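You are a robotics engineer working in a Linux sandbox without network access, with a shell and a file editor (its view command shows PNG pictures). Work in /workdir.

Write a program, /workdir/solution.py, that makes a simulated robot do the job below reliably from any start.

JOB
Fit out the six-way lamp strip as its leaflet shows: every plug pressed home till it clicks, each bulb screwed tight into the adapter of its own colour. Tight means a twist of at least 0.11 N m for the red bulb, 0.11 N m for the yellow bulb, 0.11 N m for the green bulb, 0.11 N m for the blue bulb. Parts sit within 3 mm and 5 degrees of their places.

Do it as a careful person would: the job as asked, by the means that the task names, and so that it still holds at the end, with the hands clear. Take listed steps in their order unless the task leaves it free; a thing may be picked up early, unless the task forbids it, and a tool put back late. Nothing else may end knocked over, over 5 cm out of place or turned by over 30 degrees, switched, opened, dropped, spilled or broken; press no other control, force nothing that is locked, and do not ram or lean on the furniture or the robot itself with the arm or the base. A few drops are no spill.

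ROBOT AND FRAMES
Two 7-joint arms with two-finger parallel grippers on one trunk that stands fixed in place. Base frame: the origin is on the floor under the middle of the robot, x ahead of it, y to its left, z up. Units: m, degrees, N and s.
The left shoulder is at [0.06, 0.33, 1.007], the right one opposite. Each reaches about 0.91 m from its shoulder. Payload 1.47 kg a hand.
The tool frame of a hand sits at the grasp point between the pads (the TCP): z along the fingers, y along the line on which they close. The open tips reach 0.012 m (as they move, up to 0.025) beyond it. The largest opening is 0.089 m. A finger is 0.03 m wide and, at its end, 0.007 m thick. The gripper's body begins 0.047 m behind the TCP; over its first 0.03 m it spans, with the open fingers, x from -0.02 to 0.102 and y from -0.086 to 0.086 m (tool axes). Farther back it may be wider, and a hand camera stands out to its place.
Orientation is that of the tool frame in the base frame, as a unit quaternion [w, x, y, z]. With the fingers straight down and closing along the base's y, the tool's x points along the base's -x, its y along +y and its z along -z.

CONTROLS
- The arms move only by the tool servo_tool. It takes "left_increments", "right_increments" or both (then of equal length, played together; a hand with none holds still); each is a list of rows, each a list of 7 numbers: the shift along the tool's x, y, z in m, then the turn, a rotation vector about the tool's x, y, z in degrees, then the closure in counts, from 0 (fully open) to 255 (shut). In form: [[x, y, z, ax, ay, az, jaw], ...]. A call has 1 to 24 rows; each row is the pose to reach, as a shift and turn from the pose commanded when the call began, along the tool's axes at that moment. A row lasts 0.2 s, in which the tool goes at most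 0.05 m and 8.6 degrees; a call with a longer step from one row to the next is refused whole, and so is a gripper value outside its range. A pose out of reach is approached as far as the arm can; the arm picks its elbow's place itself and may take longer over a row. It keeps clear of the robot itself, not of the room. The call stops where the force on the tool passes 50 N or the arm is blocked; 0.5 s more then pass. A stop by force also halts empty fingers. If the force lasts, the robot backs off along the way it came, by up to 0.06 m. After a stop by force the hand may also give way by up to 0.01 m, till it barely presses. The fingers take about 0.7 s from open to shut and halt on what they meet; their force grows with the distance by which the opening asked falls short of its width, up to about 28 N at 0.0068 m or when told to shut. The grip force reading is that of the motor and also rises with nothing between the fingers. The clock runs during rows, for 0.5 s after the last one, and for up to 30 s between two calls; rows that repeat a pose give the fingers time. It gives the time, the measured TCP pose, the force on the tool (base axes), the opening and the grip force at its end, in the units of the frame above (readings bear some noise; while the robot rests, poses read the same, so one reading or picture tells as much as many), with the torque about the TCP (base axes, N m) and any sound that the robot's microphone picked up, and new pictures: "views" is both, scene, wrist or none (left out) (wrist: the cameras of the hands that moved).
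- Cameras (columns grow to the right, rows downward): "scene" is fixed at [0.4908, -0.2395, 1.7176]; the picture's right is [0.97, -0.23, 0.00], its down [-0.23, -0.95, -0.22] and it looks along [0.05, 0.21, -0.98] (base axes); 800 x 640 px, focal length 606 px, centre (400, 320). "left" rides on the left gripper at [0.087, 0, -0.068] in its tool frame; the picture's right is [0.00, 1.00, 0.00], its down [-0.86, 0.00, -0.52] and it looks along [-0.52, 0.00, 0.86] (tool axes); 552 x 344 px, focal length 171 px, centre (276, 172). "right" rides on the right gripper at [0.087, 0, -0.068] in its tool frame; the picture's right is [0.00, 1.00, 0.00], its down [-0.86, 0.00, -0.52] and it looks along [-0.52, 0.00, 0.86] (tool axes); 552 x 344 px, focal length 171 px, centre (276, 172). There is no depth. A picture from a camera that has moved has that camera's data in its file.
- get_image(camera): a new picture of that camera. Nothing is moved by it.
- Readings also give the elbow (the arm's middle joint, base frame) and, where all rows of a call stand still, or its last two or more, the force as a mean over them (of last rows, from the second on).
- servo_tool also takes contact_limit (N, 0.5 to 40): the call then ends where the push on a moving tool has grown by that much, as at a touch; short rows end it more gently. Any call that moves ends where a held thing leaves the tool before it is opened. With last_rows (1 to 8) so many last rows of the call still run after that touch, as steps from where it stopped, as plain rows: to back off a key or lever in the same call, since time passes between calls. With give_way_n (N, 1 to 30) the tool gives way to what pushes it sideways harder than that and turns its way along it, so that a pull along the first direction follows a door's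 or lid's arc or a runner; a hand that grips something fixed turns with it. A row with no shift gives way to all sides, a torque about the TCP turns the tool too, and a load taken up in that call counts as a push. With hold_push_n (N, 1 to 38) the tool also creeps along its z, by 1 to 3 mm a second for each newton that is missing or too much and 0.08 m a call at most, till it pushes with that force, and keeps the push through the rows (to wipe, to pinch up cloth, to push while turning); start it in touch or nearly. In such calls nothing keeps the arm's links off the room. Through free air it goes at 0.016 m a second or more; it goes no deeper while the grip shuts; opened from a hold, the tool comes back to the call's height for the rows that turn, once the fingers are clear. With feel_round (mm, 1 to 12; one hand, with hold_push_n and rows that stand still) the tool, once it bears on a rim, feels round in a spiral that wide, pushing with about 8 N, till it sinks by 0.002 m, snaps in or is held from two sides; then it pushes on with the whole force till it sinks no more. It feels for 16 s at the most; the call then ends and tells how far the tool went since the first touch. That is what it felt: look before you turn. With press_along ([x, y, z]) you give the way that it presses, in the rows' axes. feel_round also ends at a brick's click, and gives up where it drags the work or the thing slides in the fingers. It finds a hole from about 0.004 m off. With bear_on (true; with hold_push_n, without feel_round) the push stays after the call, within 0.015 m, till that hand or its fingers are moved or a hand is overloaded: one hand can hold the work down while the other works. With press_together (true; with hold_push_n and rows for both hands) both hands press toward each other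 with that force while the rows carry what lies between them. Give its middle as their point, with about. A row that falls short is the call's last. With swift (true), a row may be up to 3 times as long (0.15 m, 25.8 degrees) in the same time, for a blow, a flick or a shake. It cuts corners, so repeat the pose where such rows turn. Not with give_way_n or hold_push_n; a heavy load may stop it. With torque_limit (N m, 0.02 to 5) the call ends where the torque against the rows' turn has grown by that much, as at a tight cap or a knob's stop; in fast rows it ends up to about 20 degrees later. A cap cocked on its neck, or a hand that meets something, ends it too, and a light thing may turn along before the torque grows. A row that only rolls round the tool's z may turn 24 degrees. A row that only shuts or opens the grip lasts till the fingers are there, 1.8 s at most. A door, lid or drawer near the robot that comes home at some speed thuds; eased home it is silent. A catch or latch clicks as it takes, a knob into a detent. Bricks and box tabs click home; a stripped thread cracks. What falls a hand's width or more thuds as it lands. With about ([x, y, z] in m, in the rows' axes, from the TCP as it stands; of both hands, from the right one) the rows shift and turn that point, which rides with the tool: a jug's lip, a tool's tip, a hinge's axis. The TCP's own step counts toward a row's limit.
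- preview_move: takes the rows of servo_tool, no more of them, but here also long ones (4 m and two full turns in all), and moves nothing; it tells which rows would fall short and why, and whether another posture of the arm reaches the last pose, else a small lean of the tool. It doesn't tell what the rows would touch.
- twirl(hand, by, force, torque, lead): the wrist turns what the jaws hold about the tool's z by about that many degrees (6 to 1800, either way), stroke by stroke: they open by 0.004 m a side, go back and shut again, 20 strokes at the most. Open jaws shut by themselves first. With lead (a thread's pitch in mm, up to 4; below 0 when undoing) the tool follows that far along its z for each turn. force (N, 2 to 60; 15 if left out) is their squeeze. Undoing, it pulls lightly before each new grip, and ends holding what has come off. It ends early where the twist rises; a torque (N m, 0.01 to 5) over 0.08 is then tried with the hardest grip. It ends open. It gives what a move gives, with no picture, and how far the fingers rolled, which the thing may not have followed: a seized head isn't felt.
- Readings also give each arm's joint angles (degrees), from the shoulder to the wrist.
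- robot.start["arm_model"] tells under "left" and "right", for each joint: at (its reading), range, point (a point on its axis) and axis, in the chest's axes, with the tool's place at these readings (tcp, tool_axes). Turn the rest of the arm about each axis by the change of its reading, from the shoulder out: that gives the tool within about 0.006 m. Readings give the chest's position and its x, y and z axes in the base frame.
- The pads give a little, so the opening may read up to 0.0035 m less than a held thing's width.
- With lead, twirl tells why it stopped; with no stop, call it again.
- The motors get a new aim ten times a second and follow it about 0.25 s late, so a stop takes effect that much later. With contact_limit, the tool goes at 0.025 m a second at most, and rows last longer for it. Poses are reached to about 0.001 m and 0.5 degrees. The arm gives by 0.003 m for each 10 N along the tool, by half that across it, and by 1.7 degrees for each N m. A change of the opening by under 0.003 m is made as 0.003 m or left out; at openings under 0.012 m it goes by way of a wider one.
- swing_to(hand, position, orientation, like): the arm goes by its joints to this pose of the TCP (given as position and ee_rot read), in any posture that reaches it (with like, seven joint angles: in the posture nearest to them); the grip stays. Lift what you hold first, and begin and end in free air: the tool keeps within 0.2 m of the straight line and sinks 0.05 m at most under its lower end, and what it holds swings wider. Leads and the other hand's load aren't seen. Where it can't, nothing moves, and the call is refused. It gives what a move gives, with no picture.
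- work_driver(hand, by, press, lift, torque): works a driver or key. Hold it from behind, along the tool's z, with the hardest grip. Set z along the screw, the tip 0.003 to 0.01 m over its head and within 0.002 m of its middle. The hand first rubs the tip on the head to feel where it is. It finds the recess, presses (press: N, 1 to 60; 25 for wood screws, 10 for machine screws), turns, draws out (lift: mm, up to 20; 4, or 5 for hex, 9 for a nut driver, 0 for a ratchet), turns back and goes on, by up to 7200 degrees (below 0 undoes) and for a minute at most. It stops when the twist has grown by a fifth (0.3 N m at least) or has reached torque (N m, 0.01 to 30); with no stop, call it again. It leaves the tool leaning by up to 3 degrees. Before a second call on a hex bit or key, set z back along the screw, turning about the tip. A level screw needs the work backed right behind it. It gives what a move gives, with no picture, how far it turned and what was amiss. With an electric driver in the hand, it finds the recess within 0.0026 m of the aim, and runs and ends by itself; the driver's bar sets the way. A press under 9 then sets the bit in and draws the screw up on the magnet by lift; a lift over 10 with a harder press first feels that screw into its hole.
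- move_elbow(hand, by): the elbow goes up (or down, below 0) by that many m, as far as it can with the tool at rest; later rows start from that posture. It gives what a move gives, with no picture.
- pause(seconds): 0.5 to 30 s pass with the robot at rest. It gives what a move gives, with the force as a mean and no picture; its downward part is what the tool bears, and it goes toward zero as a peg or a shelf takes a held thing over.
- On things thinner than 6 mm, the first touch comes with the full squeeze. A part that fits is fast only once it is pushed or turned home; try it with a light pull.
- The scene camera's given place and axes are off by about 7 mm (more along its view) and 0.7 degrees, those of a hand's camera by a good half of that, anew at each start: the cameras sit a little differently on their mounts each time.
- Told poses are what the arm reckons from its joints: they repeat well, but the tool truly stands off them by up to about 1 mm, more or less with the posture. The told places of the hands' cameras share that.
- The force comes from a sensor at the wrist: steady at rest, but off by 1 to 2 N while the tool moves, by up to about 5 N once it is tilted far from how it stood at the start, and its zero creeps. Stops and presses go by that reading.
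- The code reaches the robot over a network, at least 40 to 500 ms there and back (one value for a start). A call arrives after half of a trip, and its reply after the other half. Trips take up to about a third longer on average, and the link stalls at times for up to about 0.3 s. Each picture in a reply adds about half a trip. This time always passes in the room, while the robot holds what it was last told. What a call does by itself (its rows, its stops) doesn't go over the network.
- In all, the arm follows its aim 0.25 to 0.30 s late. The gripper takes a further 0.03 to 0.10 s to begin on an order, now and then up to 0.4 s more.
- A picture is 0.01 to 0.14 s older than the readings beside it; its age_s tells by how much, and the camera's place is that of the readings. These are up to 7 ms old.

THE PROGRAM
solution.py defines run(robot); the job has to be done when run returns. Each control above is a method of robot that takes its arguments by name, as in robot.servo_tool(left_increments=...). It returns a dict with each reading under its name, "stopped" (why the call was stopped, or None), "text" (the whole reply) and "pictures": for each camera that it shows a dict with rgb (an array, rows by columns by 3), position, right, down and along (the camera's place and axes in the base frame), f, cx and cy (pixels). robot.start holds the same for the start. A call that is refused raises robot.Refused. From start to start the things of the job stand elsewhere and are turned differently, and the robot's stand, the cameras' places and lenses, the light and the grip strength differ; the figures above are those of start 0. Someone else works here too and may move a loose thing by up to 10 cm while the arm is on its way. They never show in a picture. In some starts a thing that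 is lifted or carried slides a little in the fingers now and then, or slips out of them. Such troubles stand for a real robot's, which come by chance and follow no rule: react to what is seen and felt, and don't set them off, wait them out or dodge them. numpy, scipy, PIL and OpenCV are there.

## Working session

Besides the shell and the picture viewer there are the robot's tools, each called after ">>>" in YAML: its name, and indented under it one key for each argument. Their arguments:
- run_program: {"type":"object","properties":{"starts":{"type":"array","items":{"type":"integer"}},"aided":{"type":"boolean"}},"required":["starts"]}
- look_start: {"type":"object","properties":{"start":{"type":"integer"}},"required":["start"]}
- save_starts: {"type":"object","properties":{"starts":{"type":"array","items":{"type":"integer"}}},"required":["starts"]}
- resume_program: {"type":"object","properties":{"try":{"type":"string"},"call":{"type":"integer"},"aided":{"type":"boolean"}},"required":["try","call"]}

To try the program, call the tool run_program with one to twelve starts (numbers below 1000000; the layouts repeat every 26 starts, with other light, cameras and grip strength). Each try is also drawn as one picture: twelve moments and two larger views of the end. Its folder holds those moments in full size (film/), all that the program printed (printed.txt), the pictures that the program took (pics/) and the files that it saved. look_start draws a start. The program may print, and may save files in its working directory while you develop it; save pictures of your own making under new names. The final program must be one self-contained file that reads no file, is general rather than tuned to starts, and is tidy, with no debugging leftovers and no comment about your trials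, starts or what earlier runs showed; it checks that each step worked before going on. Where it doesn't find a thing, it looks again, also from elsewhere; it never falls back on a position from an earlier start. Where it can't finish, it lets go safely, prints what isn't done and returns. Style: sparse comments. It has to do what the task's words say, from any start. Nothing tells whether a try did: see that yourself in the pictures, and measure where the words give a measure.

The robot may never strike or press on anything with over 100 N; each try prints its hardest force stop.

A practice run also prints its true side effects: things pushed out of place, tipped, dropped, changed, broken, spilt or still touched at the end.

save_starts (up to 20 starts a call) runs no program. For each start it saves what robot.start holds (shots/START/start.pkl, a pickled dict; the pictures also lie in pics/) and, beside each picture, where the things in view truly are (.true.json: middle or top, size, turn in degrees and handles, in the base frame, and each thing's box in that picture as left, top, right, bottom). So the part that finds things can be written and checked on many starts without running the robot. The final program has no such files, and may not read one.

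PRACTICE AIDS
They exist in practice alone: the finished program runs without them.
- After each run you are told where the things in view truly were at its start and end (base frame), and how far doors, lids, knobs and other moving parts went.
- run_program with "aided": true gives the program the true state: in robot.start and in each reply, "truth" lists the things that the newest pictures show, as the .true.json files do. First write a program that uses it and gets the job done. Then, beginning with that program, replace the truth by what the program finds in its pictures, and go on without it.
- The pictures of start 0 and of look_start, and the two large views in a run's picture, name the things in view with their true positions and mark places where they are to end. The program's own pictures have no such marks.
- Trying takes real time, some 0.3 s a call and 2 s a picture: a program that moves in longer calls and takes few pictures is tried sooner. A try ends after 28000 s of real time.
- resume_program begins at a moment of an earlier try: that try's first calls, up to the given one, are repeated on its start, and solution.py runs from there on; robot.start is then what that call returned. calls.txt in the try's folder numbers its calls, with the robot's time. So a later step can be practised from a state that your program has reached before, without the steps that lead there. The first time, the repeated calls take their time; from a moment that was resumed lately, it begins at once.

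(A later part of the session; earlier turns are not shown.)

```bash
cd /workdir && cat src/j_job.py src/g_plan.py
```

```text
# ---------------------------------------------------------------- the job

# The leaflet's steps: kind, colour and the sockets (from the left) that the part may go in.
LEAFLET = [[("night light", "lilac", (1, 4))] * 2,
           [("adapter", "red", (0,)), ("adapter", "yellow", (2,)), ("adapter", "green", (3,)), ("adapter", "blue", (5,))],
           [("bulb", "red", (0,))], [("bulb", "yellow", (2,))], [("bulb", "green", (3,))], [("bulb", "blue", (5,))]]
MOST_SETBACKS, MOST_MOVES = 7, 14


def in_mouth(cell, part):
    return (part.kind == "bulb" and part.upright
            and np.linalg.norm(part.pose.p - cell.adapter(part).mouth(THREAD_TURN / 2).p) < 0.011)


def moves(cell, part, aside=False):
    """What can be done with a part: (cost, plan, action). aside: it only has to get out of the way."""
    solids = cell.obstacles(part)

    def luck():
        return cell.random.uniform(0, part.tries)

    if in_mouth(cell, part):
        plan = plan_turning(part, cell.hands, solids, luck)
        return [(plan.cost, plan, None)] if plan else []
    hole, rest = (hole_goal, stand_up), (rest_goal, lay_down)
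    ways = [(6 if part.upright else 2, *hole)]
    if part.rests < 2 + part.tries:
        ways.append(((7 if part.upright else 4.5) + 2 * part.rests, *rest))
    if part.kind == "bulb" and not aside:
        ways.append((0, mouth_goal, stand_up))
    elif part.upright and not aside:
        ways += [(0, socket_goal, plug_in)] if part.pins_known else [(1, *rest), (5, socket_goal, plug_in)]
    found = []
    for detour, goal, action in sorted(ways, key=lambda way: way[0]):
        if all(detour + 0.8 < move[0] for move in found):
            if plan := plan_move(part, goal(cell, part), cell.hands, solids, luck):
                found.append((plan.cost + detour, plan, action))
    return found


def is_in_the_way(cell, other, part, aside):
    if np.linalg.norm(other.centre - part.centre) < 0.1:
        return True
    pose, other.pose = other.pose, None
    helps = moves(cell, part, aside)
    other.pose = pose
    return bool(helps)


def next_move(cell, parts, aside):
    """The best move for one of the parts or, if they are hemmed in, for a loose neighbour."""
    found = []
    for part in sorted(parts, key=lambda p: not p.upright):
        if all(move[0] > 2.8 for move in found):
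            found += [(cost + part.tries, *move) for cost, *move in moves(cell, part, aside)]
    loose = [p for p in cell.others() if p not in cell.fitted + parts]
    for other in sorted(loose, key=lambda p: min(np.linalg.norm(p.centre - q.centre) for q in parts)):
        if not found and any(is_in_the_way(cell, other, part, aside) for part in parts):
            found = moves(cell, other, aside=True)
    if not found:
        raise Setback("no way to take the " + " or the ".join(p.name for p in parts))
    return min(found, key=lambda move: move[0])[1:]


def advance(cell, parts, aside):
    plan, action = next_move(cell, parts, aside)
    part = plan.part
    try:
        cell.gauge(plan.hand)
        if not part.inspected:
            cell.inspect(plan.hand, part, plan.posture)
            found = part.inspected and moves(cell, part, aside or part not in parts)
            if not found:
                return
            plan, action = min(found, key=lambda move: move[0])[1:]
            cell.gauge(plan.hand)
        if action:
            pick(cell, plan)
            action(cell, plan.hand, plan.goal)
        else:
            screw_in(cell, plan)
    except Setback:
        part.tries += 1
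        raise


def at_the_brink(cell):
    """The lying bulbs that a short roll would take off the table."""
    def may_fall(bulb):
        ends = bulb.centre + np.outer([-0.025, 0.025], unit(np.cross(EZ, bulb.pose.z)))
        return (cell.bench.rack.local(ends)[:, :2] < TABLE_CORNER).any()

    return [p for p in cell.others() if p.kind == "bulb" and not p.upright and may_fall(p)]


def boxed_in(cell):
    """The parts lying before the strip that will be hard to take once it is full."""
    plugs = [Part("adapter", "", cell.bench.strip @ Pose(p - SOCKET_DEPTH * EZ)) for p in SOCKETS]
    full = plugs + [Part("bulb", "", plugs[p.sockets[0]].mouth()) for p in cell.parts if p.kind == "bulb"]
    stuck = [p for p in cell.others() if not p.upright and cell.bench.rack.local(p.centre)[1] > RACK_HALF[1]]

    def comes_free(part):
        solids = cell.bench.fixtures() + cell.bench.surroundings() + full + [p for p in stuck if p is not part]
        plan = plan_move(part, rest_goal(cell, part, []), cell.hands, solids, lambda: 0)
        return plan and plan.cost < 4.5

    while free := next(filter(comes_free, stuck), None):
        stuck.remove(free)
    return stuck


def recover(cell):
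    for hand in cell.hands:
        unload(cell, hand)
    cell.survey()


def kit():
    steps = [[Part(kind, colour) for kind, colour, _ in step] for step in LEAFLET]
    for step, entries in zip(steps, LEAFLET):
        for part, (_, _, sockets) in zip(step, entries):
            part.sockets = sockets
    return steps


def complete(cell, to_do, size, aside=False):
    """Work on the parts that to_do gives until there are none or it has gone wrong too often."""
    setbacks, unsure = 0, False
    for _ in range(MOST_MOVES * size):
        try:
            if unsure:
                recover(cell)
            pending, unsure = to_do(), False
            if not pending:
                return True
            if not any(p.pose for p in pending):
                raise Setback("not found: " + ", ".join(p.name for p in pending))
            advance(cell, [p for p in pending if p.pose], aside)
        except Setback as setback:
            print(setback)
            setbacks, unsure = setbacks + 1, True
            if setbacks > (2 if aside else MOST_SETBACKS + size):
                break
    return False


def work(cell, steps):
    for ill_placed in (at_the_brink, boxed_in):
        if not (cell.fitted or complete(cell, lambda: ill_placed(cell), 1, aside=True)):
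            recover(cell)
    return all(complete(cell, lambda: [p for p in step if p not in cell.fitted], len(step)) for step in steps)


def run(robot):
    steps = kit()
    cell = Cell(robot, sum(steps, []))
    try:
        cell.set_up()
        work(cell, steps)
    except Setback as setback:
        print(setback)
    for hand in cell.hands:
        with suppress(Setback):
            unload(cell, hand)
            cell.park(hand)
    left = [p.name for p in cell.parts if p not in cell.fitted]
    print("Not done: " + ", ".join(left) if left else "The lamp strip is fitted out.")
# ---------------------------------------------------------------- planning

# A slant is the angle between the fingers and the part's axis; below zero the camera is on the foot's side.
TOP_SLANTS = (0, 12, -12, 24, -24, 36, -36)
SIDE_SLANTS = (58, 66, 74, 50, 82, -50, -66, -78)
STEM_SLANTS = (-66, -58, -74, -82, -50)
ANY_SLANTS = (90, -90, 78, -78, 102, -102, 66, -66, 114, -114, 54, -54, 126, -126)
# How far the fingertips reach past the part's axis, and the risk of that.
FIRM_DEPTHS = ((0.0105, 0), (0.0065, 0.4), (0.003, 1.6))
ANY_DEPTHS = (*FIRM_DEPTHS, (0, 2.2), (-0.003, 3.2))
APPROACH, LIFT, HOVER, ENOUGH_ROOM = 0.05, 0.04, 0.011, 0.006


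def loose_gap(load):
    return min(load.width + 0.007, FULL_GAP)


def room_at(body, tools, solids, advances):
    p, R = np.array([t.p for t in tools]), np.array([t.R for t in tools])
    return np.min([body.room(p + by * R[:, :, 2], R, solids, ENOUGH_ROOM) for by in advances], 0)


def side_holds(part, slants, depths=FIRM_DEPTHS):
    """Ways to hold a part across its axis: the part posed in the tool frame, and a cost."""
    shape = part.shape
    for slant, (k, height), (depth, risk) in product(slants, enumerate(shape.holds), depths):
        axis = turn(EY, -slant) @ -EZ
        cost = 0.25 * k + risk + 0.008 * abs(abs(slant) - abs(slants[0]))
        yield part.moved(along((tip_reach(2 * shape.radius) - depth) * EZ - height * axis, axis, EY)), cost


def end_holds(part):
    """Ways to hold a part from end to end, for where no finger fits beside it."""
    shape = part.shape
    skews, dip = ((0,), 0) if shape.pins else ((0, -12, 12), 12)
    for sign, skew, offset, (depth, risk) in product((1, -1), skews, (0, -0.007, 0.007), ((0.012, 0.8), (0.007, 1.4))):
        axis = turn(EZ, skew) @ turn(EX, -sign * dip) @ (sign * EY)
        middle = offset * EX + (tip_reach(shape.top - shape.foot) - depth) * EZ
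        load = part.moved(along(middle - (shape.top + shape.foot) / 2 * axis, axis))
        yield load.moved(load.pose.shifted(-load.span.mean() * EY)), risk + 0.04 * abs(skew) + 60 * abs(offset)


def grasps(part, load, solids):
    """Clear tool poses that give this hold: (cost, tool, opening, roll about the part's axis)."""
    frame = part.pose if part.upright else along(part.pose.p, part.pose.z, np.cross(EZ, part.pose.z))
    rolls = range(0, 360, 15 if part.upright else 10)
    tools = {roll: frame @ level(0, 0, 0, roll) @ load.pose.inverse() for roll in rolls}
    tools = {roll: tool for roll, tool in tools.items() if tool.z[2] < -0.6 and abs(tool.R[2, 1]) < 0.66}
    best = {}
    for opening in {min(load.width + 2 * play, FULL_GAP) for play in (0.006, 0.004, 0.0025) if tools}:
        growth = tip_reach(load.width) - tip_reach(opening)
        room = np.minimum(room_at(gripper(opening), tools.values(), solids, (growth, -0.02)), (opening - load.width) / 2)
        for (roll, tool), r in zip(tools.items(), room):
            cost = 4 * shortfall(r, ENOUGH_ROOM) + 1.5 * tool.R[2, 1] ** 2
            if r > 0.0005 and cost < best.get(roll, [np.inf])[0]:
                best[roll] = (cost, tool, opening, roll)
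    return sorted(best.values(), key=lambda g: g[0])


class Goal:
    """Places for a part. depth: how far it goes in; keyed: it fits only as given or half a turn on;
    sweep: how far it has to turn there, either way."""

    def __init__(self, sites, holds, depth, keyed=False, sweep=0):
        self.sites, self.holds, self.depth, self.keyed, self.sweep = sites, holds, depth, keyed, sweep
        self.lying = any(site.z[2] < 0.9 for site in sites)

    def seats(self, load, solids):
        """Clear tool poses that put the part there: (cost, tool, the part's pose, its roll)."""
        body, seats = gripper(loose_gap(load), fine=False), []
        for site in self.sites:
            ways = [(site @ level(0, 0, 0, roll), roll) for roll in range(0, 360, 15)]
            ways = [(pose @ load.pose.inverse(), pose, roll) for pose, roll in ways]
            if self.lying:
                ways = [min(ways, key=lambda w: w[0].z[2])]
            room = room_at(body, [w[0] for w in ways], solids, [0])
            room = np.min([np.roll(room, k) for k in range(-(self.sweep // 15), self.sweep // 15 + 1)], 0)
            seats += [(3 * shortfall(r, ENOUGH_ROOM), *way) for r, way in zip(room, ways) if r > 0.0005]
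        return seats

    def station(self, tool, site):
        """The hover pose, then the poses that the arm has to reach."""
        return [tool.shifted((self.depth + HOVER) * EZ), tool] + [about(site.p, site.z, k * self.sweep) @ tool
                                                        for k in (-1, 1) if self.sweep]


def within_reach(hand, options, count):
    """The best few options, judged also by how far out the wrist is."""
    spans = [np.linalg.norm(o[1].at(-0.247 * EZ) - hand.chain.shoulder) for o in options]
    ranked = sorted((o[0] + 12 * max(span - 0.62, 0.36 - span, 0) + 0.3 * o[1].z[:2] @ unit(hand.chain.shoulder - o[1].p)[:2], k)
                    for k, (o, span) in enumerate(zip(options, spans)) if 0.2 < span < 0.725)
    return [options[k] for _, k in ranked[:count]]


class Plan:
    def __init__(self, cost, hand, part, tool, opening, posture, goal):
        self.cost, self.hand, self.part, self.goal = cost, hand, part, goal
        self.tool, self.opening, self.posture = tool, opening, posture


def plan_move(part, goal, hands, solids, luck):
    """The cheapest way to take a part that also lets the same hand put it at the goal, or None."""
    ways = []
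    for load, cost in goal.holds:
        picks = grasps(part, load, solids)
        if picks:
            ways.append((cost + picks[0][0] + luck(), load, picks))
    best = None
    for least, load, picks in sorted(ways, key=lambda w: w[0]):
        if best and best.cost < least + 0.8:
            break
        seats = goal.seats(load, solids)
        for hand in hands:
            near_seats, near_picks = within_reach(hand, seats, 16), within_reach(hand, picks, 24 if part.upright else 3)
            if not (near_seats and near_picks):
                continue
            q_pick, pick_cost = hand.chain.postures([(g[1] @ Pose(-APPROACH * EZ), g[1]) for g in near_picks], hand.q, solids)
            q_seat, seat_cost = hand.chain.postures([goal.station(*s[1:3]) for s in near_seats], hand.q, solids)
            pick_cost += np.array([[g[0] + luck()] for g in near_picks]) + 0.3 * effort(hand.q, q_pick)
            seat_cost += np.array([[s[0]] for s in near_seats])
            carry = np.array([[np.linalg.norm(g[1].p - s[1].p) + (np.inf if goal.keyed and (g[3] - s[3]) % 180 else 0)
                               for s in near_seats] for g in near_picks])
            total = pick_cost + (seat_cost + carry[:, None, :, None] + effort(q_pick[:, :, None, None], q_seat)).min((2, 3))
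            i, k = np.unravel_index(total.argmin(), total.shape)
            whole = total[i, k] + least - picks[0][0] + 0.5 * hand.parked
            if whole < (best.cost if best else np.inf):
                best = Plan(whole, hand, part, *near_picks[i][1:3], q_pick[i, k], goal)
    return best


def plan_turning(part, hands, solids, luck):
    """The best grip from above for turning a part to and fro where it stands, or None."""
    ways = [(cost + 40 / sweep + luck(), sweep, load) for load, cost in side_holds(part, TOP_SLANTS)
            for sweep in (75, 45, 30, 15)]
    best = None
    for least, sweep, load in sorted(ways, key=lambda w: w[0]):
        if best and best.cost < least + 0.8:
            break
        goal = Goal([part.pose], [], 0, sweep=sweep)
        seats = goal.seats(load, solids)
        for hand in hands:
            if near := within_reach(hand, seats, 16):
                stations = [[s[1] @ Pose(-APPROACH * EZ), *goal.station(*s[1:3])[1:]] for s in near]
                q, cost = hand.chain.postures(stations, hand.q, solids)
                cost += least + np.array([[s[0]] for s in near]) + 0.3 * effort(hand.q, q) + 0.5 * hand.parked
                i, k = np.unravel_index(cost.argmin(), cost.shape)
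                if cost[i, k] < (best.cost if best else np.inf):
                    best = Plan(cost[i, k], hand, part, near[i][1], loose_gap(load), q[i, k], goal)
    return best
```

```bash
cd /workdir && cat src/h_cell.py exp/dev.py; cat lg.sh lf.sh seq.sh
```

```text
# ---------------------------------------------------------------- looking and moving about

DOWN = np.diag([-1.0, 1, -1])


class Cell:
    """The robot, and what it knows of the bench and the parts."""

    def __init__(self, robot, parts):
        self.robot, self.parts = robot, parts
        self.readings = dict(robot.start)
        self.hands = [Hand(robot, name, self.readings) for name in ("left", "right")]
        self.mounts = {camera: np.zeros(6) for camera in ("left", "right", "scene")}
        self.bench, self.fitted = None, []
        self.views, self.gauge_views = [], []
        self.random = np.random.default_rng(0)

    def others(self, part=None):
        return [p for p in self.parts if p.pose and p is not part]

    def adapter(self, bulb):
        return next(p for p in self.parts if p.kind == "adapter" and p.colour == bulb.colour)

    def scenery(self, part=None):
        return self.bench.fixtures() + self.others(part)

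    def obstacles(self, part=None):
        columns = [Box(Pose(hand.chain.shoulder), np.array([-0.07, -0.07, -0.27]), np.array([0.07, 0.07, -0.08]))
                   for hand in self.hands]
        if not self.bench:
            return columns
        pins = [box for p in self.others(part) if not p.upright for box in p.pin_boxes()]
        return self.scenery(part) + pins + self.bench.surroundings() + columns

    def take_turn(self, hand):
        """Only one arm is over the bench at a time."""
        for other in self.hands:
            if other is not hand:
                self.park(other)

    def get_clear(self, hand, body):
        """Rise straight up from between things, so that the arm may swing."""
        rises = np.arange(0, 0.121, 0.01)
        room = body.room(hand.pose.p + np.outer(rises, EZ), [hand.pose.R] * len(rises), self.obstacles(), 0.02)
        if rise := rises[np.argmax(room > 0.006)]:
            hand.rise(rise)

    def go(self, hand, posture):
        body = Body(hand.gap, hand.load)
        self.get_clear(hand, body)
        for stride, rise in ((np.inf, 0), (1.0, 0), (0.7, 0.08)):
            route = hand.chain.route(hand.q, posture, body, self.obstacles(), bool(hand.load), stride, rise)
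            if route is None:
                break
            with suppress(NoWay):
                for hop in route:
                    hand.swing(hop)
                return
        raise NoWay("no clear way for the arm")

    def go_to_any(self, hand, poses, costs=0.0, then=None):
        poses = list(poses)
        q, cost = hand.chain.postures([(pose, pose) for pose in poses], hand.q, self.obstacles())
        cost += effort(hand.q, q) + np.reshape(costs, (-1, 1)) + (0 if then is None else effort(q, then))
        for k in np.argsort(cost, axis=None)[:5]:
            if np.isfinite(cost.flat[k]):
                with suppress(NoWay):
                    return self.go(hand, q.reshape(-1, 7)[k])
        raise NoWay("out of the arm's reach")

    def park(self, hand):
        if not hand.parked:
            side = np.sign(hand.chain.shoulder[1])
            spot = hand.chain.shoulder + 0.33 * heading(88 * side) + 0.09 * EZ
            self.go_to_any(hand, [Pose(spot, turn(EZ, 88 * side + by) @ DOWN) for by in range(-120, 121, 60)])
            hand.parked = True

    def aim_camera(self, hand, target, spots, then=None):
        """Bring the hand's camera to one of the spots, with the target in view above the fingers."""
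        sight = hand.lens.R @ unit([0, -0.25, 1])
        held = along(hand.lens.p, sight).inverse()
        poses = [along(spot, target - spot) @ level(0, 0, 0, roll) @ held for spot in spots for roll in range(0, 360, 30)]
        room = Body(hand.gap).room([p.p for p in poses], [p.R for p in poses], self.obstacles(), 0.02)
        clear = np.flatnonzero(room > 0.012)
        if not len(clear):
            raise NoWay("no room for the camera")
        self.take_turn(hand)
        self.go_to_any(hand, [poses[k] for k in clear], 0.25 * (clear // 12), then)

    def look_down(self, hand, target):
        inward = unit((hand.chain.shoulder - target) * [1, 1, 0])
        self.aim_camera(hand, target, [target + 0.24 * EZ + back * inward for back in (0.02, 0.08, 0.14)])

    def look(self, hand):
        view = hand.look(self.mounts[hand.name])
        held = [hand.load.moved(view.tool @ hand.load.pose)] if hand.load else []
        fit_bench([view], self.bench, self.mounts, self.others() + held, reaches=(4, 3, 2, 1.5, 1.5), free="arm")
        if view.matches < 15:
            view.place(self.mounts[hand.name])
        self.views = self.views[-3:] + [view]
        return view

    def overview(self):
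        for hand in self.hands:
            self.park(hand)
        return View(self.robot.get_image(camera="scene")["pictures"]["scene"], "scene", self.mounts["scene"])

    def set_up(self):
        for hand in self.hands:
            hand.jaw = 0.0
            hand.rise(max(hand.chain.shoulder[2] + 0.08 - hand.pose.p[2], 0))
        for _ in range(3):
            scene = self.overview()
            bench = find_bench(scene)
            if bench:
                break
        else:
            raise Setback("the rack and the strip are not in sight")
        self.bench, self.gauge_views = bench, [scene]
        self.gauge(min(self.hands, key=lambda hand: np.linalg.norm(hand.chain.shoulder - bench.rack.p)))
        self.recognise(self.gauge_views, self.parts)
        self.search()

    def gauge(self, hand):
        """Fit the bench and the cameras' mounts to pictures of the bench between the wide open fingers."""
        if any(view.camera == hand.name for view in self.gauge_views):
            return
        hand.set_gap(FULL_GAP)
        views = []
        for x in sorted((-0.1, 0.1), key=lambda x: np.linalg.norm(self.bench.rack.at([x, 0, 0]) - hand.pose.p)):
            self.look_down(hand, self.bench.rack.at([x, 0.07, 0]))
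            views.append(hand.look(self.mounts[hand.name]))
        first = len(self.gauge_views) == 1
        bench = shift_bench(views, self.bench) if first else self.bench
        bench, mounts = fit_bench(views, bench, self.mounts, self.others(), reaches=(9, 7, 5, 3, 2, 1.5))
        if sum(view.matches for view in views) < 100:
            raise Setback("the hand's camera does not make out the bench")
        if first:
            told = self.gauge_views[0].told
            mounts["scene"] = (told.inverse() @ bench.strip @ self.bench.strip.inverse() @ told).as_nudge()
        self.gauge_views += views
        self.bench, self.mounts = fit_bench(self.gauge_views, bench, mounts, self.others(), reaches=(6, 4, 3, 2, 1.5, 1.5))
        self.views = views

    def keyed_sites(self):
        """Places where a plug's pins can only stand one way."""
        return ([self.bench.rack @ Pose(p) for p in SLOTS]
                + [self.bench.strip @ level(*(p - depth * EZ), SOCKET_TURN) for p in SOCKETS for depth in (0.004, SOCKET_DEPTH)])

    def sites(self, part):
        """Places made for a part to stand in."""
        if part.shape.pins:
            return self.keyed_sites() + [self.bench.rack @ Pose(p) for p in HOLES]
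        return ([self.bench.rack @ Pose(p - HOLE_DEPTH * EZ) for p in HOLES]
                + [p.mouth(turned) for p in self.fitted if p.kind == "adapter" for turned in (0, 360, THREAD_TURN)])

    def recognise(self, views, wanted, near=None):
        """Place the wanted parts by these pictures, the surest first, no two in one spot."""
        settled = [p for p in self.others() if p not in wanted]
        solids, options = self.bench.fixtures() + settled, {}
        for part in wanted:
            if part.name not in options:
                options[part.name] = [c for v in views for c in candidates(v, part, self.bench, settled, self.sites(part), near)]
            options[part.name] += [part] * bool(part.pose)
        found = [refine(views, c, self.bench, solids) for guesses in options.values() for c in distinct(guesses, 9)]
        before = {part: part.pose for part in wanted}
        for part in wanted:
            part.pose = None
        for best in sorted(found, key=lambda c: -c.score):
            free = [p for p in wanted if p.name == best.name and not p.pose]
            if free and best.score > 0.45 and all(np.linalg.norm(p.centre - best.centre) > 0.033 for p in self.others()):
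                part = min(free, key=lambda p: np.linalg.norm(before[p].p - best.pose.p) if before[p] else 1)
                self.settle(part, best.pose, before[part])

    def settle(self, part, pose, before):
        """Take a new pose for the part, keeping what is still known of its pins."""
        keyed = [site for site in self.keyed_sites() if same_place(site, pose)]
        if not (before and same_place(before, pose)):
            part.inspected = part.pins_known = False
        if keyed or part.pins_known:
            pose, part.pins_known = along(pose.p, pose.z, (keyed[0] if keyed else before).R[:, 0]), True
        part.pose = pose

    def survey(self):
        """Find all loose parts anew."""
        self.views = []
        self.recognise([self.overview()], [p for p in self.parts if p not in self.fitted])
        self.search()

    def search(self):
        """Look for missing parts with the hands' cameras."""
        for x, y in ((-0.2, -0.05), (0.2, -0.05), (0.17, 0.15), (-0.17, 0.15)):
            missing = [p for p in self.parts if not p.pose]
            target = self.bench.rack.at([x, y, 0])
            hand = min(self.hands, key=lambda hand: np.linalg.norm(hand.chain.shoulder - target))
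            if missing:
                self.gauge(hand)
                with suppress(NoWay):
                    self.look_down(hand, target)
                    self.recognise([self.look(hand)], missing)

    def review(self, part):
        """Refit the part and its neighbours to the latest pictures; raise if one of them has gone."""
        for p in self.others():
            if p in self.fitted or np.linalg.norm(p.centre - part.centre) > 0.15:
                continue
            solids = self.scenery(p)
            if in_sight(self.views[-1], p, solids) > (0.4 if p is part else 0.8):
                found = refine(self.views, p, self.bench, solids)
                if not is_there(self.views[-1], found, solids):
                    raise Setback(f"the {p.name} is not where it was")
                p.pose = found.pose

    def inspect(self, hand, part, then):
        """Look closely at a part from two sides, which for a lying plug also shows how its pins are turned."""
        target = part.pose.at((0.015 if part.shape.pins else 0.04) * EZ)
        inward = unit((hand.chain.shoulder - target) * [1, 1, 0])
        footward = inward if part.upright else -unit(part.pose.z * [1, 1, 0])
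        side = np.cross(EZ, footward)
        self.views = []
        for sign in sorted((-1, 1), key=lambda s: -s * side @ (hand.pose.p - target)):
            ways = [EZ + 0.35 * sign * side + 0.35 * part.shape.pins * footward + lean * inward for lean in (0, 0.3, 0.6)]
            spots = [target + (far + 0.03 * part.upright) * unit(way) for way in ways for far in (0.14, 0.18)]
            self.aim_camera(hand, target, sorted(spots, key=lambda s: self.hidden(s, part)), then)
            self.look(hand)
        expected = part.pose
        self.recognise(self.views, [part], part.centre)
        if not part.pose:
            raise Setback(f"the {part.name} is not where it was")
        self.review(part)
        part.inspected = np.linalg.norm(part.pose.p - expected.p) < 0.025
        if part.shape.pins and not part.upright:
            part.pose, part.pins_known = pin_turn(self.views, part, self.scenery(part))[0], True

    def hidden(self, eye, part):
        line = np.linspace(part.pose.at(part.shape.foot / 2 * EZ), eye, 20)
        return clearance(line, 0, self.scenery(part), 0.005) < 0.002
import pickle,time,os
np.set_printoptions(precision=1,suppress=True,linewidth=250)
class Proxy:
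    def __init__(s,r,n=0): s.r=r; s.n=n; s.start=r.start; s.Refused=r.Refused; s.t=0; s.truth=None; s.log=open('log.txt','w'); s.pics=open('pics.pkl','wb')
    def __getattr__(s,k):
        def f(**a):
            try: o=getattr(s.r,k)(**a)
            except s.r.Refused as e: say('REFUSED',k,a.get('hand'),np.rint(a.get('like',[])).astype(int),np.array(a.get('position',[]))*1e3,str(e)[:20]); raise
            s.n+=1
            if k=='get_image': s.truth=o.get('truth'); s.pic=o['pictures'][a['camera']]; return o
            s.t=o['t']; h=a.get('hand') or [x for x in a if 'incr' in x][0].split('_')[0]
            ex=[l[:170].replace('the commanded pose is now the measured one','').replace('the force on the tool changed by as much as was asked','force') for l in o['text'].split('\n') if not l.startswith(('t:','left','right','chest'))]
            opt={x:v for x,v in a.items() if x in('contact_limit','hold_push_n','torque_limit','feel_round','swift')}
            print('    ',s.n,o['t'],h[0],k[:5],len(a.get(h+'_increments',[])),*opt.items(),np.array(o[h+'_position'])*1e3,'g',round(o[h+'_finger_gap']*1e3,1),'F',o[h+'_force'],'T',o[h+'_wrist_torque'],np.rint(o[h+'_joint angles']).astype(int) if k=='swing_to' else '',*ex,file=s.log,flush=True)
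            return o
        return f
PX=None
def say(*a):
    if PX: print(PX.n,round(PX.t),*a,file=PX.log,flush=True)
def tname(p): return 'dome night light' if p.kind=='night light' else f'{p.colour} bulb'+' adapter'*(p.kind=='adapter')
def err(p,pose=None):
    pose=pose or p.pose; m=pose.at(EZ*(p.shape.top+p.shape.foot)/2); T=[t for t in (PX.truth or []) if t['name']==tname(p)]
    s=f'{p.name} {m*1e3} tilt {angle_between(pose.z,EZ):.0f}'
    if not T: return s
    t=min(T,key=lambda t:np.linalg.norm(m-t['centre']))
    return s+f' ERR {(m-t["centre"])*1e3} tilt {t["tilt"]} yaw {t["yaw"]} pins {bearing(pose.R[:,0]):.0f}/{np.degrees(np.arcsin(pose.R[2,0])):.0f}'
def hook(owner,name,before=None,after=None):
    f=getattr(owner,name) if owner else globals()[name]
    def g(*a,**k):
        if before: before(*a,**k)
        t=time.process_time()
        try: r=f(*a,**k)
        except Setback as e:
            if not hasattr(e,'told'): e.told=1; say('SETBACK',e)
            raise
        if after: after(r,time.process_time()-t,*a,**k)
        return r
    setattr(owner,name,g) if owner else globals().__setitem__(name,g)
def state(c): return dict(bench=c.bench,mounts=c.mounts,parts=[(p.pose,p.tries,p in c.fitted) for p in c.parts],gauged=[v.camera for v in c.gauge_views],hands=[(h.aim,h.jaw,h.load and (h.load.kind,h.load.colour,h.load.pose),h.parked,h.lens) for h in c.hands],flags=[(p.inspected,p.pins_known,p.rests) for p in c.parts],held=[h.part and c.parts.index(h.part) for h in c.hands])
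def plain(x):
    if isinstance(x,Pose): return {'P':(x.p,x.R)}
    if isinstance(x,Bench): return {'B':(plain(x.rack),plain(x.strip))}
    if isinstance(x,dict): return {k:plain(v) for k,v in x.items()}
    if isinstance(x,(list,tuple)): return [plain(v) for v in x]
    return x
def unplain(x):
    if isinstance(x,dict): return Pose(*x['P']) if 'P' in x else Bench(*map(unplain,x['B'])) if 'B' in x else {k:unplain(v) for k,v in x.items()}
    return [unplain(v) for v in x] if isinstance(x,list) else x
def keep(c,v): pickle.dump(dict(n=PX.n,pic=PX.pic,cam=v.camera,gap=v.gap,truth=PX.truth,state=plain(state(c))),PX.pics); PX.pics.flush()
def checkpoint(c,*a,**k):
    pickle.dump((plain(state(c)),c.readings|{'pictures':{}},[{k:plain(x) for k,x in v.__dict__.items() if k not in('screens','masks')}|{'rgb':v.rgb.astype(np.float16)} for v in c.gauge_views] if not os.path.exists('g%d'%len(c.gauge_views)) else None),open(f'cp{PX.n}.pkl','wb')); open('g%d'%len(c.gauge_views),'a').write(f'{PX.n} '); say('== checkpoint')
def restore(c,folder,n):
    st,rd,gv=pickle.load(open(f'{folder}/cp{n}.pkl','rb')); st=unplain(st)
    gv=gv or pickle.load(open(f'{folder}/cp%s.pkl'%open(f'{folder}/g%d'%len(st['gauged'])).read().split()[0],'rb'))[2]
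    c.bench,c.mounts=st['bench'],st['mounts']; c.readings.update(rd)
    for d in gv:
        v=View.__new__(View); v.__dict__.update(unplain(d)); v.rgb=v.rgb.astype(np.float32); v.masks={}; v.glare=np.float32(getattr(v,'glare',0*v.rgb[...,0])); v.screens=gripper_boxes(v.tool,v.gap,False) if v.tool else []; c.gauge_views.append(v)
    for p,(pose,tries,f) in zip(c.parts,st['parts']):
        p.pose,p.tries=pose,tries
        if f: c.fitted.append(p)
    for p,f in zip(c.parts,st.get('flags',[])): p.inspected,p.pins_known,p.rests=f
    for h,(aim,jaw,load,parked,lens) in zip(c.hands,st['hands']): h.aim,h.jaw,h.load,h.parked,h.lens=aim,jaw,load and Part(*load),parked,lens
    for h,k in zip(c.hands,st.get('held',[None,None])): h.part=None if k is None else c.parts[k]
def slant(pl): z=pl.tool.R.T@pl.part.pose.z; return round(np.degrees(np.arctan2(z[0],-z[2])))
def hold(pl): l=pl.part.moved(pl.tool.inverse()@pl.part.pose); return ('END' if l.endwise else f'sl{slant(pl)} d{(tip_reach(2*l.shape.radius)-l.centre[2])*1e3:.0f}')+f' op{pl.opening*1e3:.0f}'
def install():
    hook(Cell,'look',after=lambda v,t,c,h:(keep(c,v),say(' look',v.matches,'drift',(v.drift.at(v.tool.at([0,0,.06]))-v.tool.at([0,0,.06]))*1e3)))
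    hook(Cell,'overview',after=lambda v,t,c:keep(c,v))
    hook(Cell,'gauge',after=lambda r,t,c,h:t>.05 and say('gauge',h.name,c.bench.rack.p*1e3,round(bearing(c.bench.rack.R[:,0]),2),c.bench.rack.local(c.bench.strip.p)*1e3,c.mounts[h.name]*1e3,[v.matches for v in c.gauge_views],f'{t:.1f}s'))
    hook(Cell,'recognise',after=lambda r,t,c,v,w,*a:[say('  found',err(p) if p.pose else p.name+' MISSING') for p in w]+[say(f'  {t:.1f}s')])
    hook(Cell,'review',after=lambda r,t,c,p:say(' review',err(p)))
    hook(Cell,'inspect',after=lambda r,t,c,h,p,q:say(' inspect',err(p)))
    hook(Cell,'go'); hook(Cell,'survey')
    hook(None,'next_move',after=lambda r,t,c,p,a:say('plan',(r[1] or screw_in).__name__,r[0].goal.sweep,r[0].part.name,r[0].hand.name,'cost %.2f'%r[0].cost,'slant',slant(r[0]),'roll %.0f'%np.degrees(np.arcsin(r[0].tool.R[2,1])),'open %.0f'%(r[0].opening*1e3),f'{t:.1f}s'))
    hook(None,'check_load',after=lambda v,t,c,h:say(' load',h.load.centre*1e3,h.load.pose.z*57.3,err(h.load,v@c.views[-1].tool@h.load.pose)))
    hook(None,'lower',after=lambda r,t,*a:say(' lower -> %.1f'%(r*1e3)))
    hook(None,'advance',before=checkpoint)
    hook(None,'pick',before=lambda c,p:say('NOTE pick',p.part.name,p.hand.name,'cost %.2f'%p.cost,hold(p),'->%.0f'%(p.goal.depth*1e3)))
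    hook(None,'boxed_in',after=lambda r,t,c:say('NOTE boxed',[p.name for p in r],f'{t:.0f}s'))
    hook(None,'recover',before=checkpoint)
    hook(Hand,'twist',after=lambda r,t,h:say(' twist %.3f'%r))
    hook(None,'screw_in',after=lambda r,t,c,p:say('NOTE screwed',p.part.pose.p-c.adapter(p.part).mouth(720).p))
real_run=run
def run(robot):
    global PX
    install()
    if RESUME:
        robot.start['pictures']=pickle.load(open('/workdir/shots/0/start.pkl','rb'))['pictures']
        st,rd,_=pickle.load(open('/workdir/runs/%s/cp%d.pkl'%RESUME,'rb')); robot.start.update({k:v for k,v in rd.items() if k not in robot.start})
        PX=Proxy(robot,RESUME[1]); steps=kit(); cell=Cell(PX,sum(steps,[])); restore(cell,'/workdir/runs/'+RESUME[0],RESUME[1]); ONWARD(cell,steps)
    else:
        PX=Proxy(robot); FROM_START(PX)
RESUME=None; FROM_START=real_run; ONWARD=work
#!/bin/bash
# terse log: plans, setbacks, odd calls
for d in "$@"; do echo "## $d"; grep -E "plan |SETBACK|REFUSED|MISSING|heard|NOTE" $d/log.txt | sed -E 's/\[[^]]*\] g/g/; s/ T \[[^]]*\]//; s/cost /c/; s/slant /sl/; s/roll /ro/; s/open /op/' | cut -c1-150 | awk '{k=$3 $4 $5 $6 $7; if(k!=l||$3!="plan")print; l=k}'; done
#!/bin/bash
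# full log from call $2 (to $3)
sed -E 's/the commanded pose.*//; s/stopped in row/STOP/; s/ \((left|right) hand\)//; s/the torque grew by the amount asked/torque/; s/\(.(contact_limit|hold_push_n|torque_limit|feel_round)., ([0-9.]+)\)/\1=\2/g; s/contact_limit/cl/; s/hold_push_n/push/; s/torque_limit/tl/; s/^ +//; s/, /,/g; s/  +/ /g' runs/$1/log.txt | awk -v a=${2:-0} -v b=${3:-99999} '$1>=a && $1<=b' | cut -c1-${W:-170}
#!/bin/bash
export PYTHONPATH=$PYTHONPATH:exp OMP_NUM_THREADS=1 OPENBLAS_NUM_THREADS=1
A=(); B=(); i=0; for k in "$@"; do if (( i++ % 2 )); then B+=($k); else A+=($k); fi; done
python3 exp/t21.py "${A[@]}" > tmp/f1.txt 2>&1 & python3 exp/t21.py "${B[@]}" > tmp/f2.txt 2>&1; wait
cat tmp/f1.txt tmp/f2.txt | grep -E "s$|Error|File" | sort -n | sed -E 's/ [a-z]+:(P|S[0-9]+)[lr][0-2]//g; s/ [a-z]+:U[lr][0-3]//g'
```

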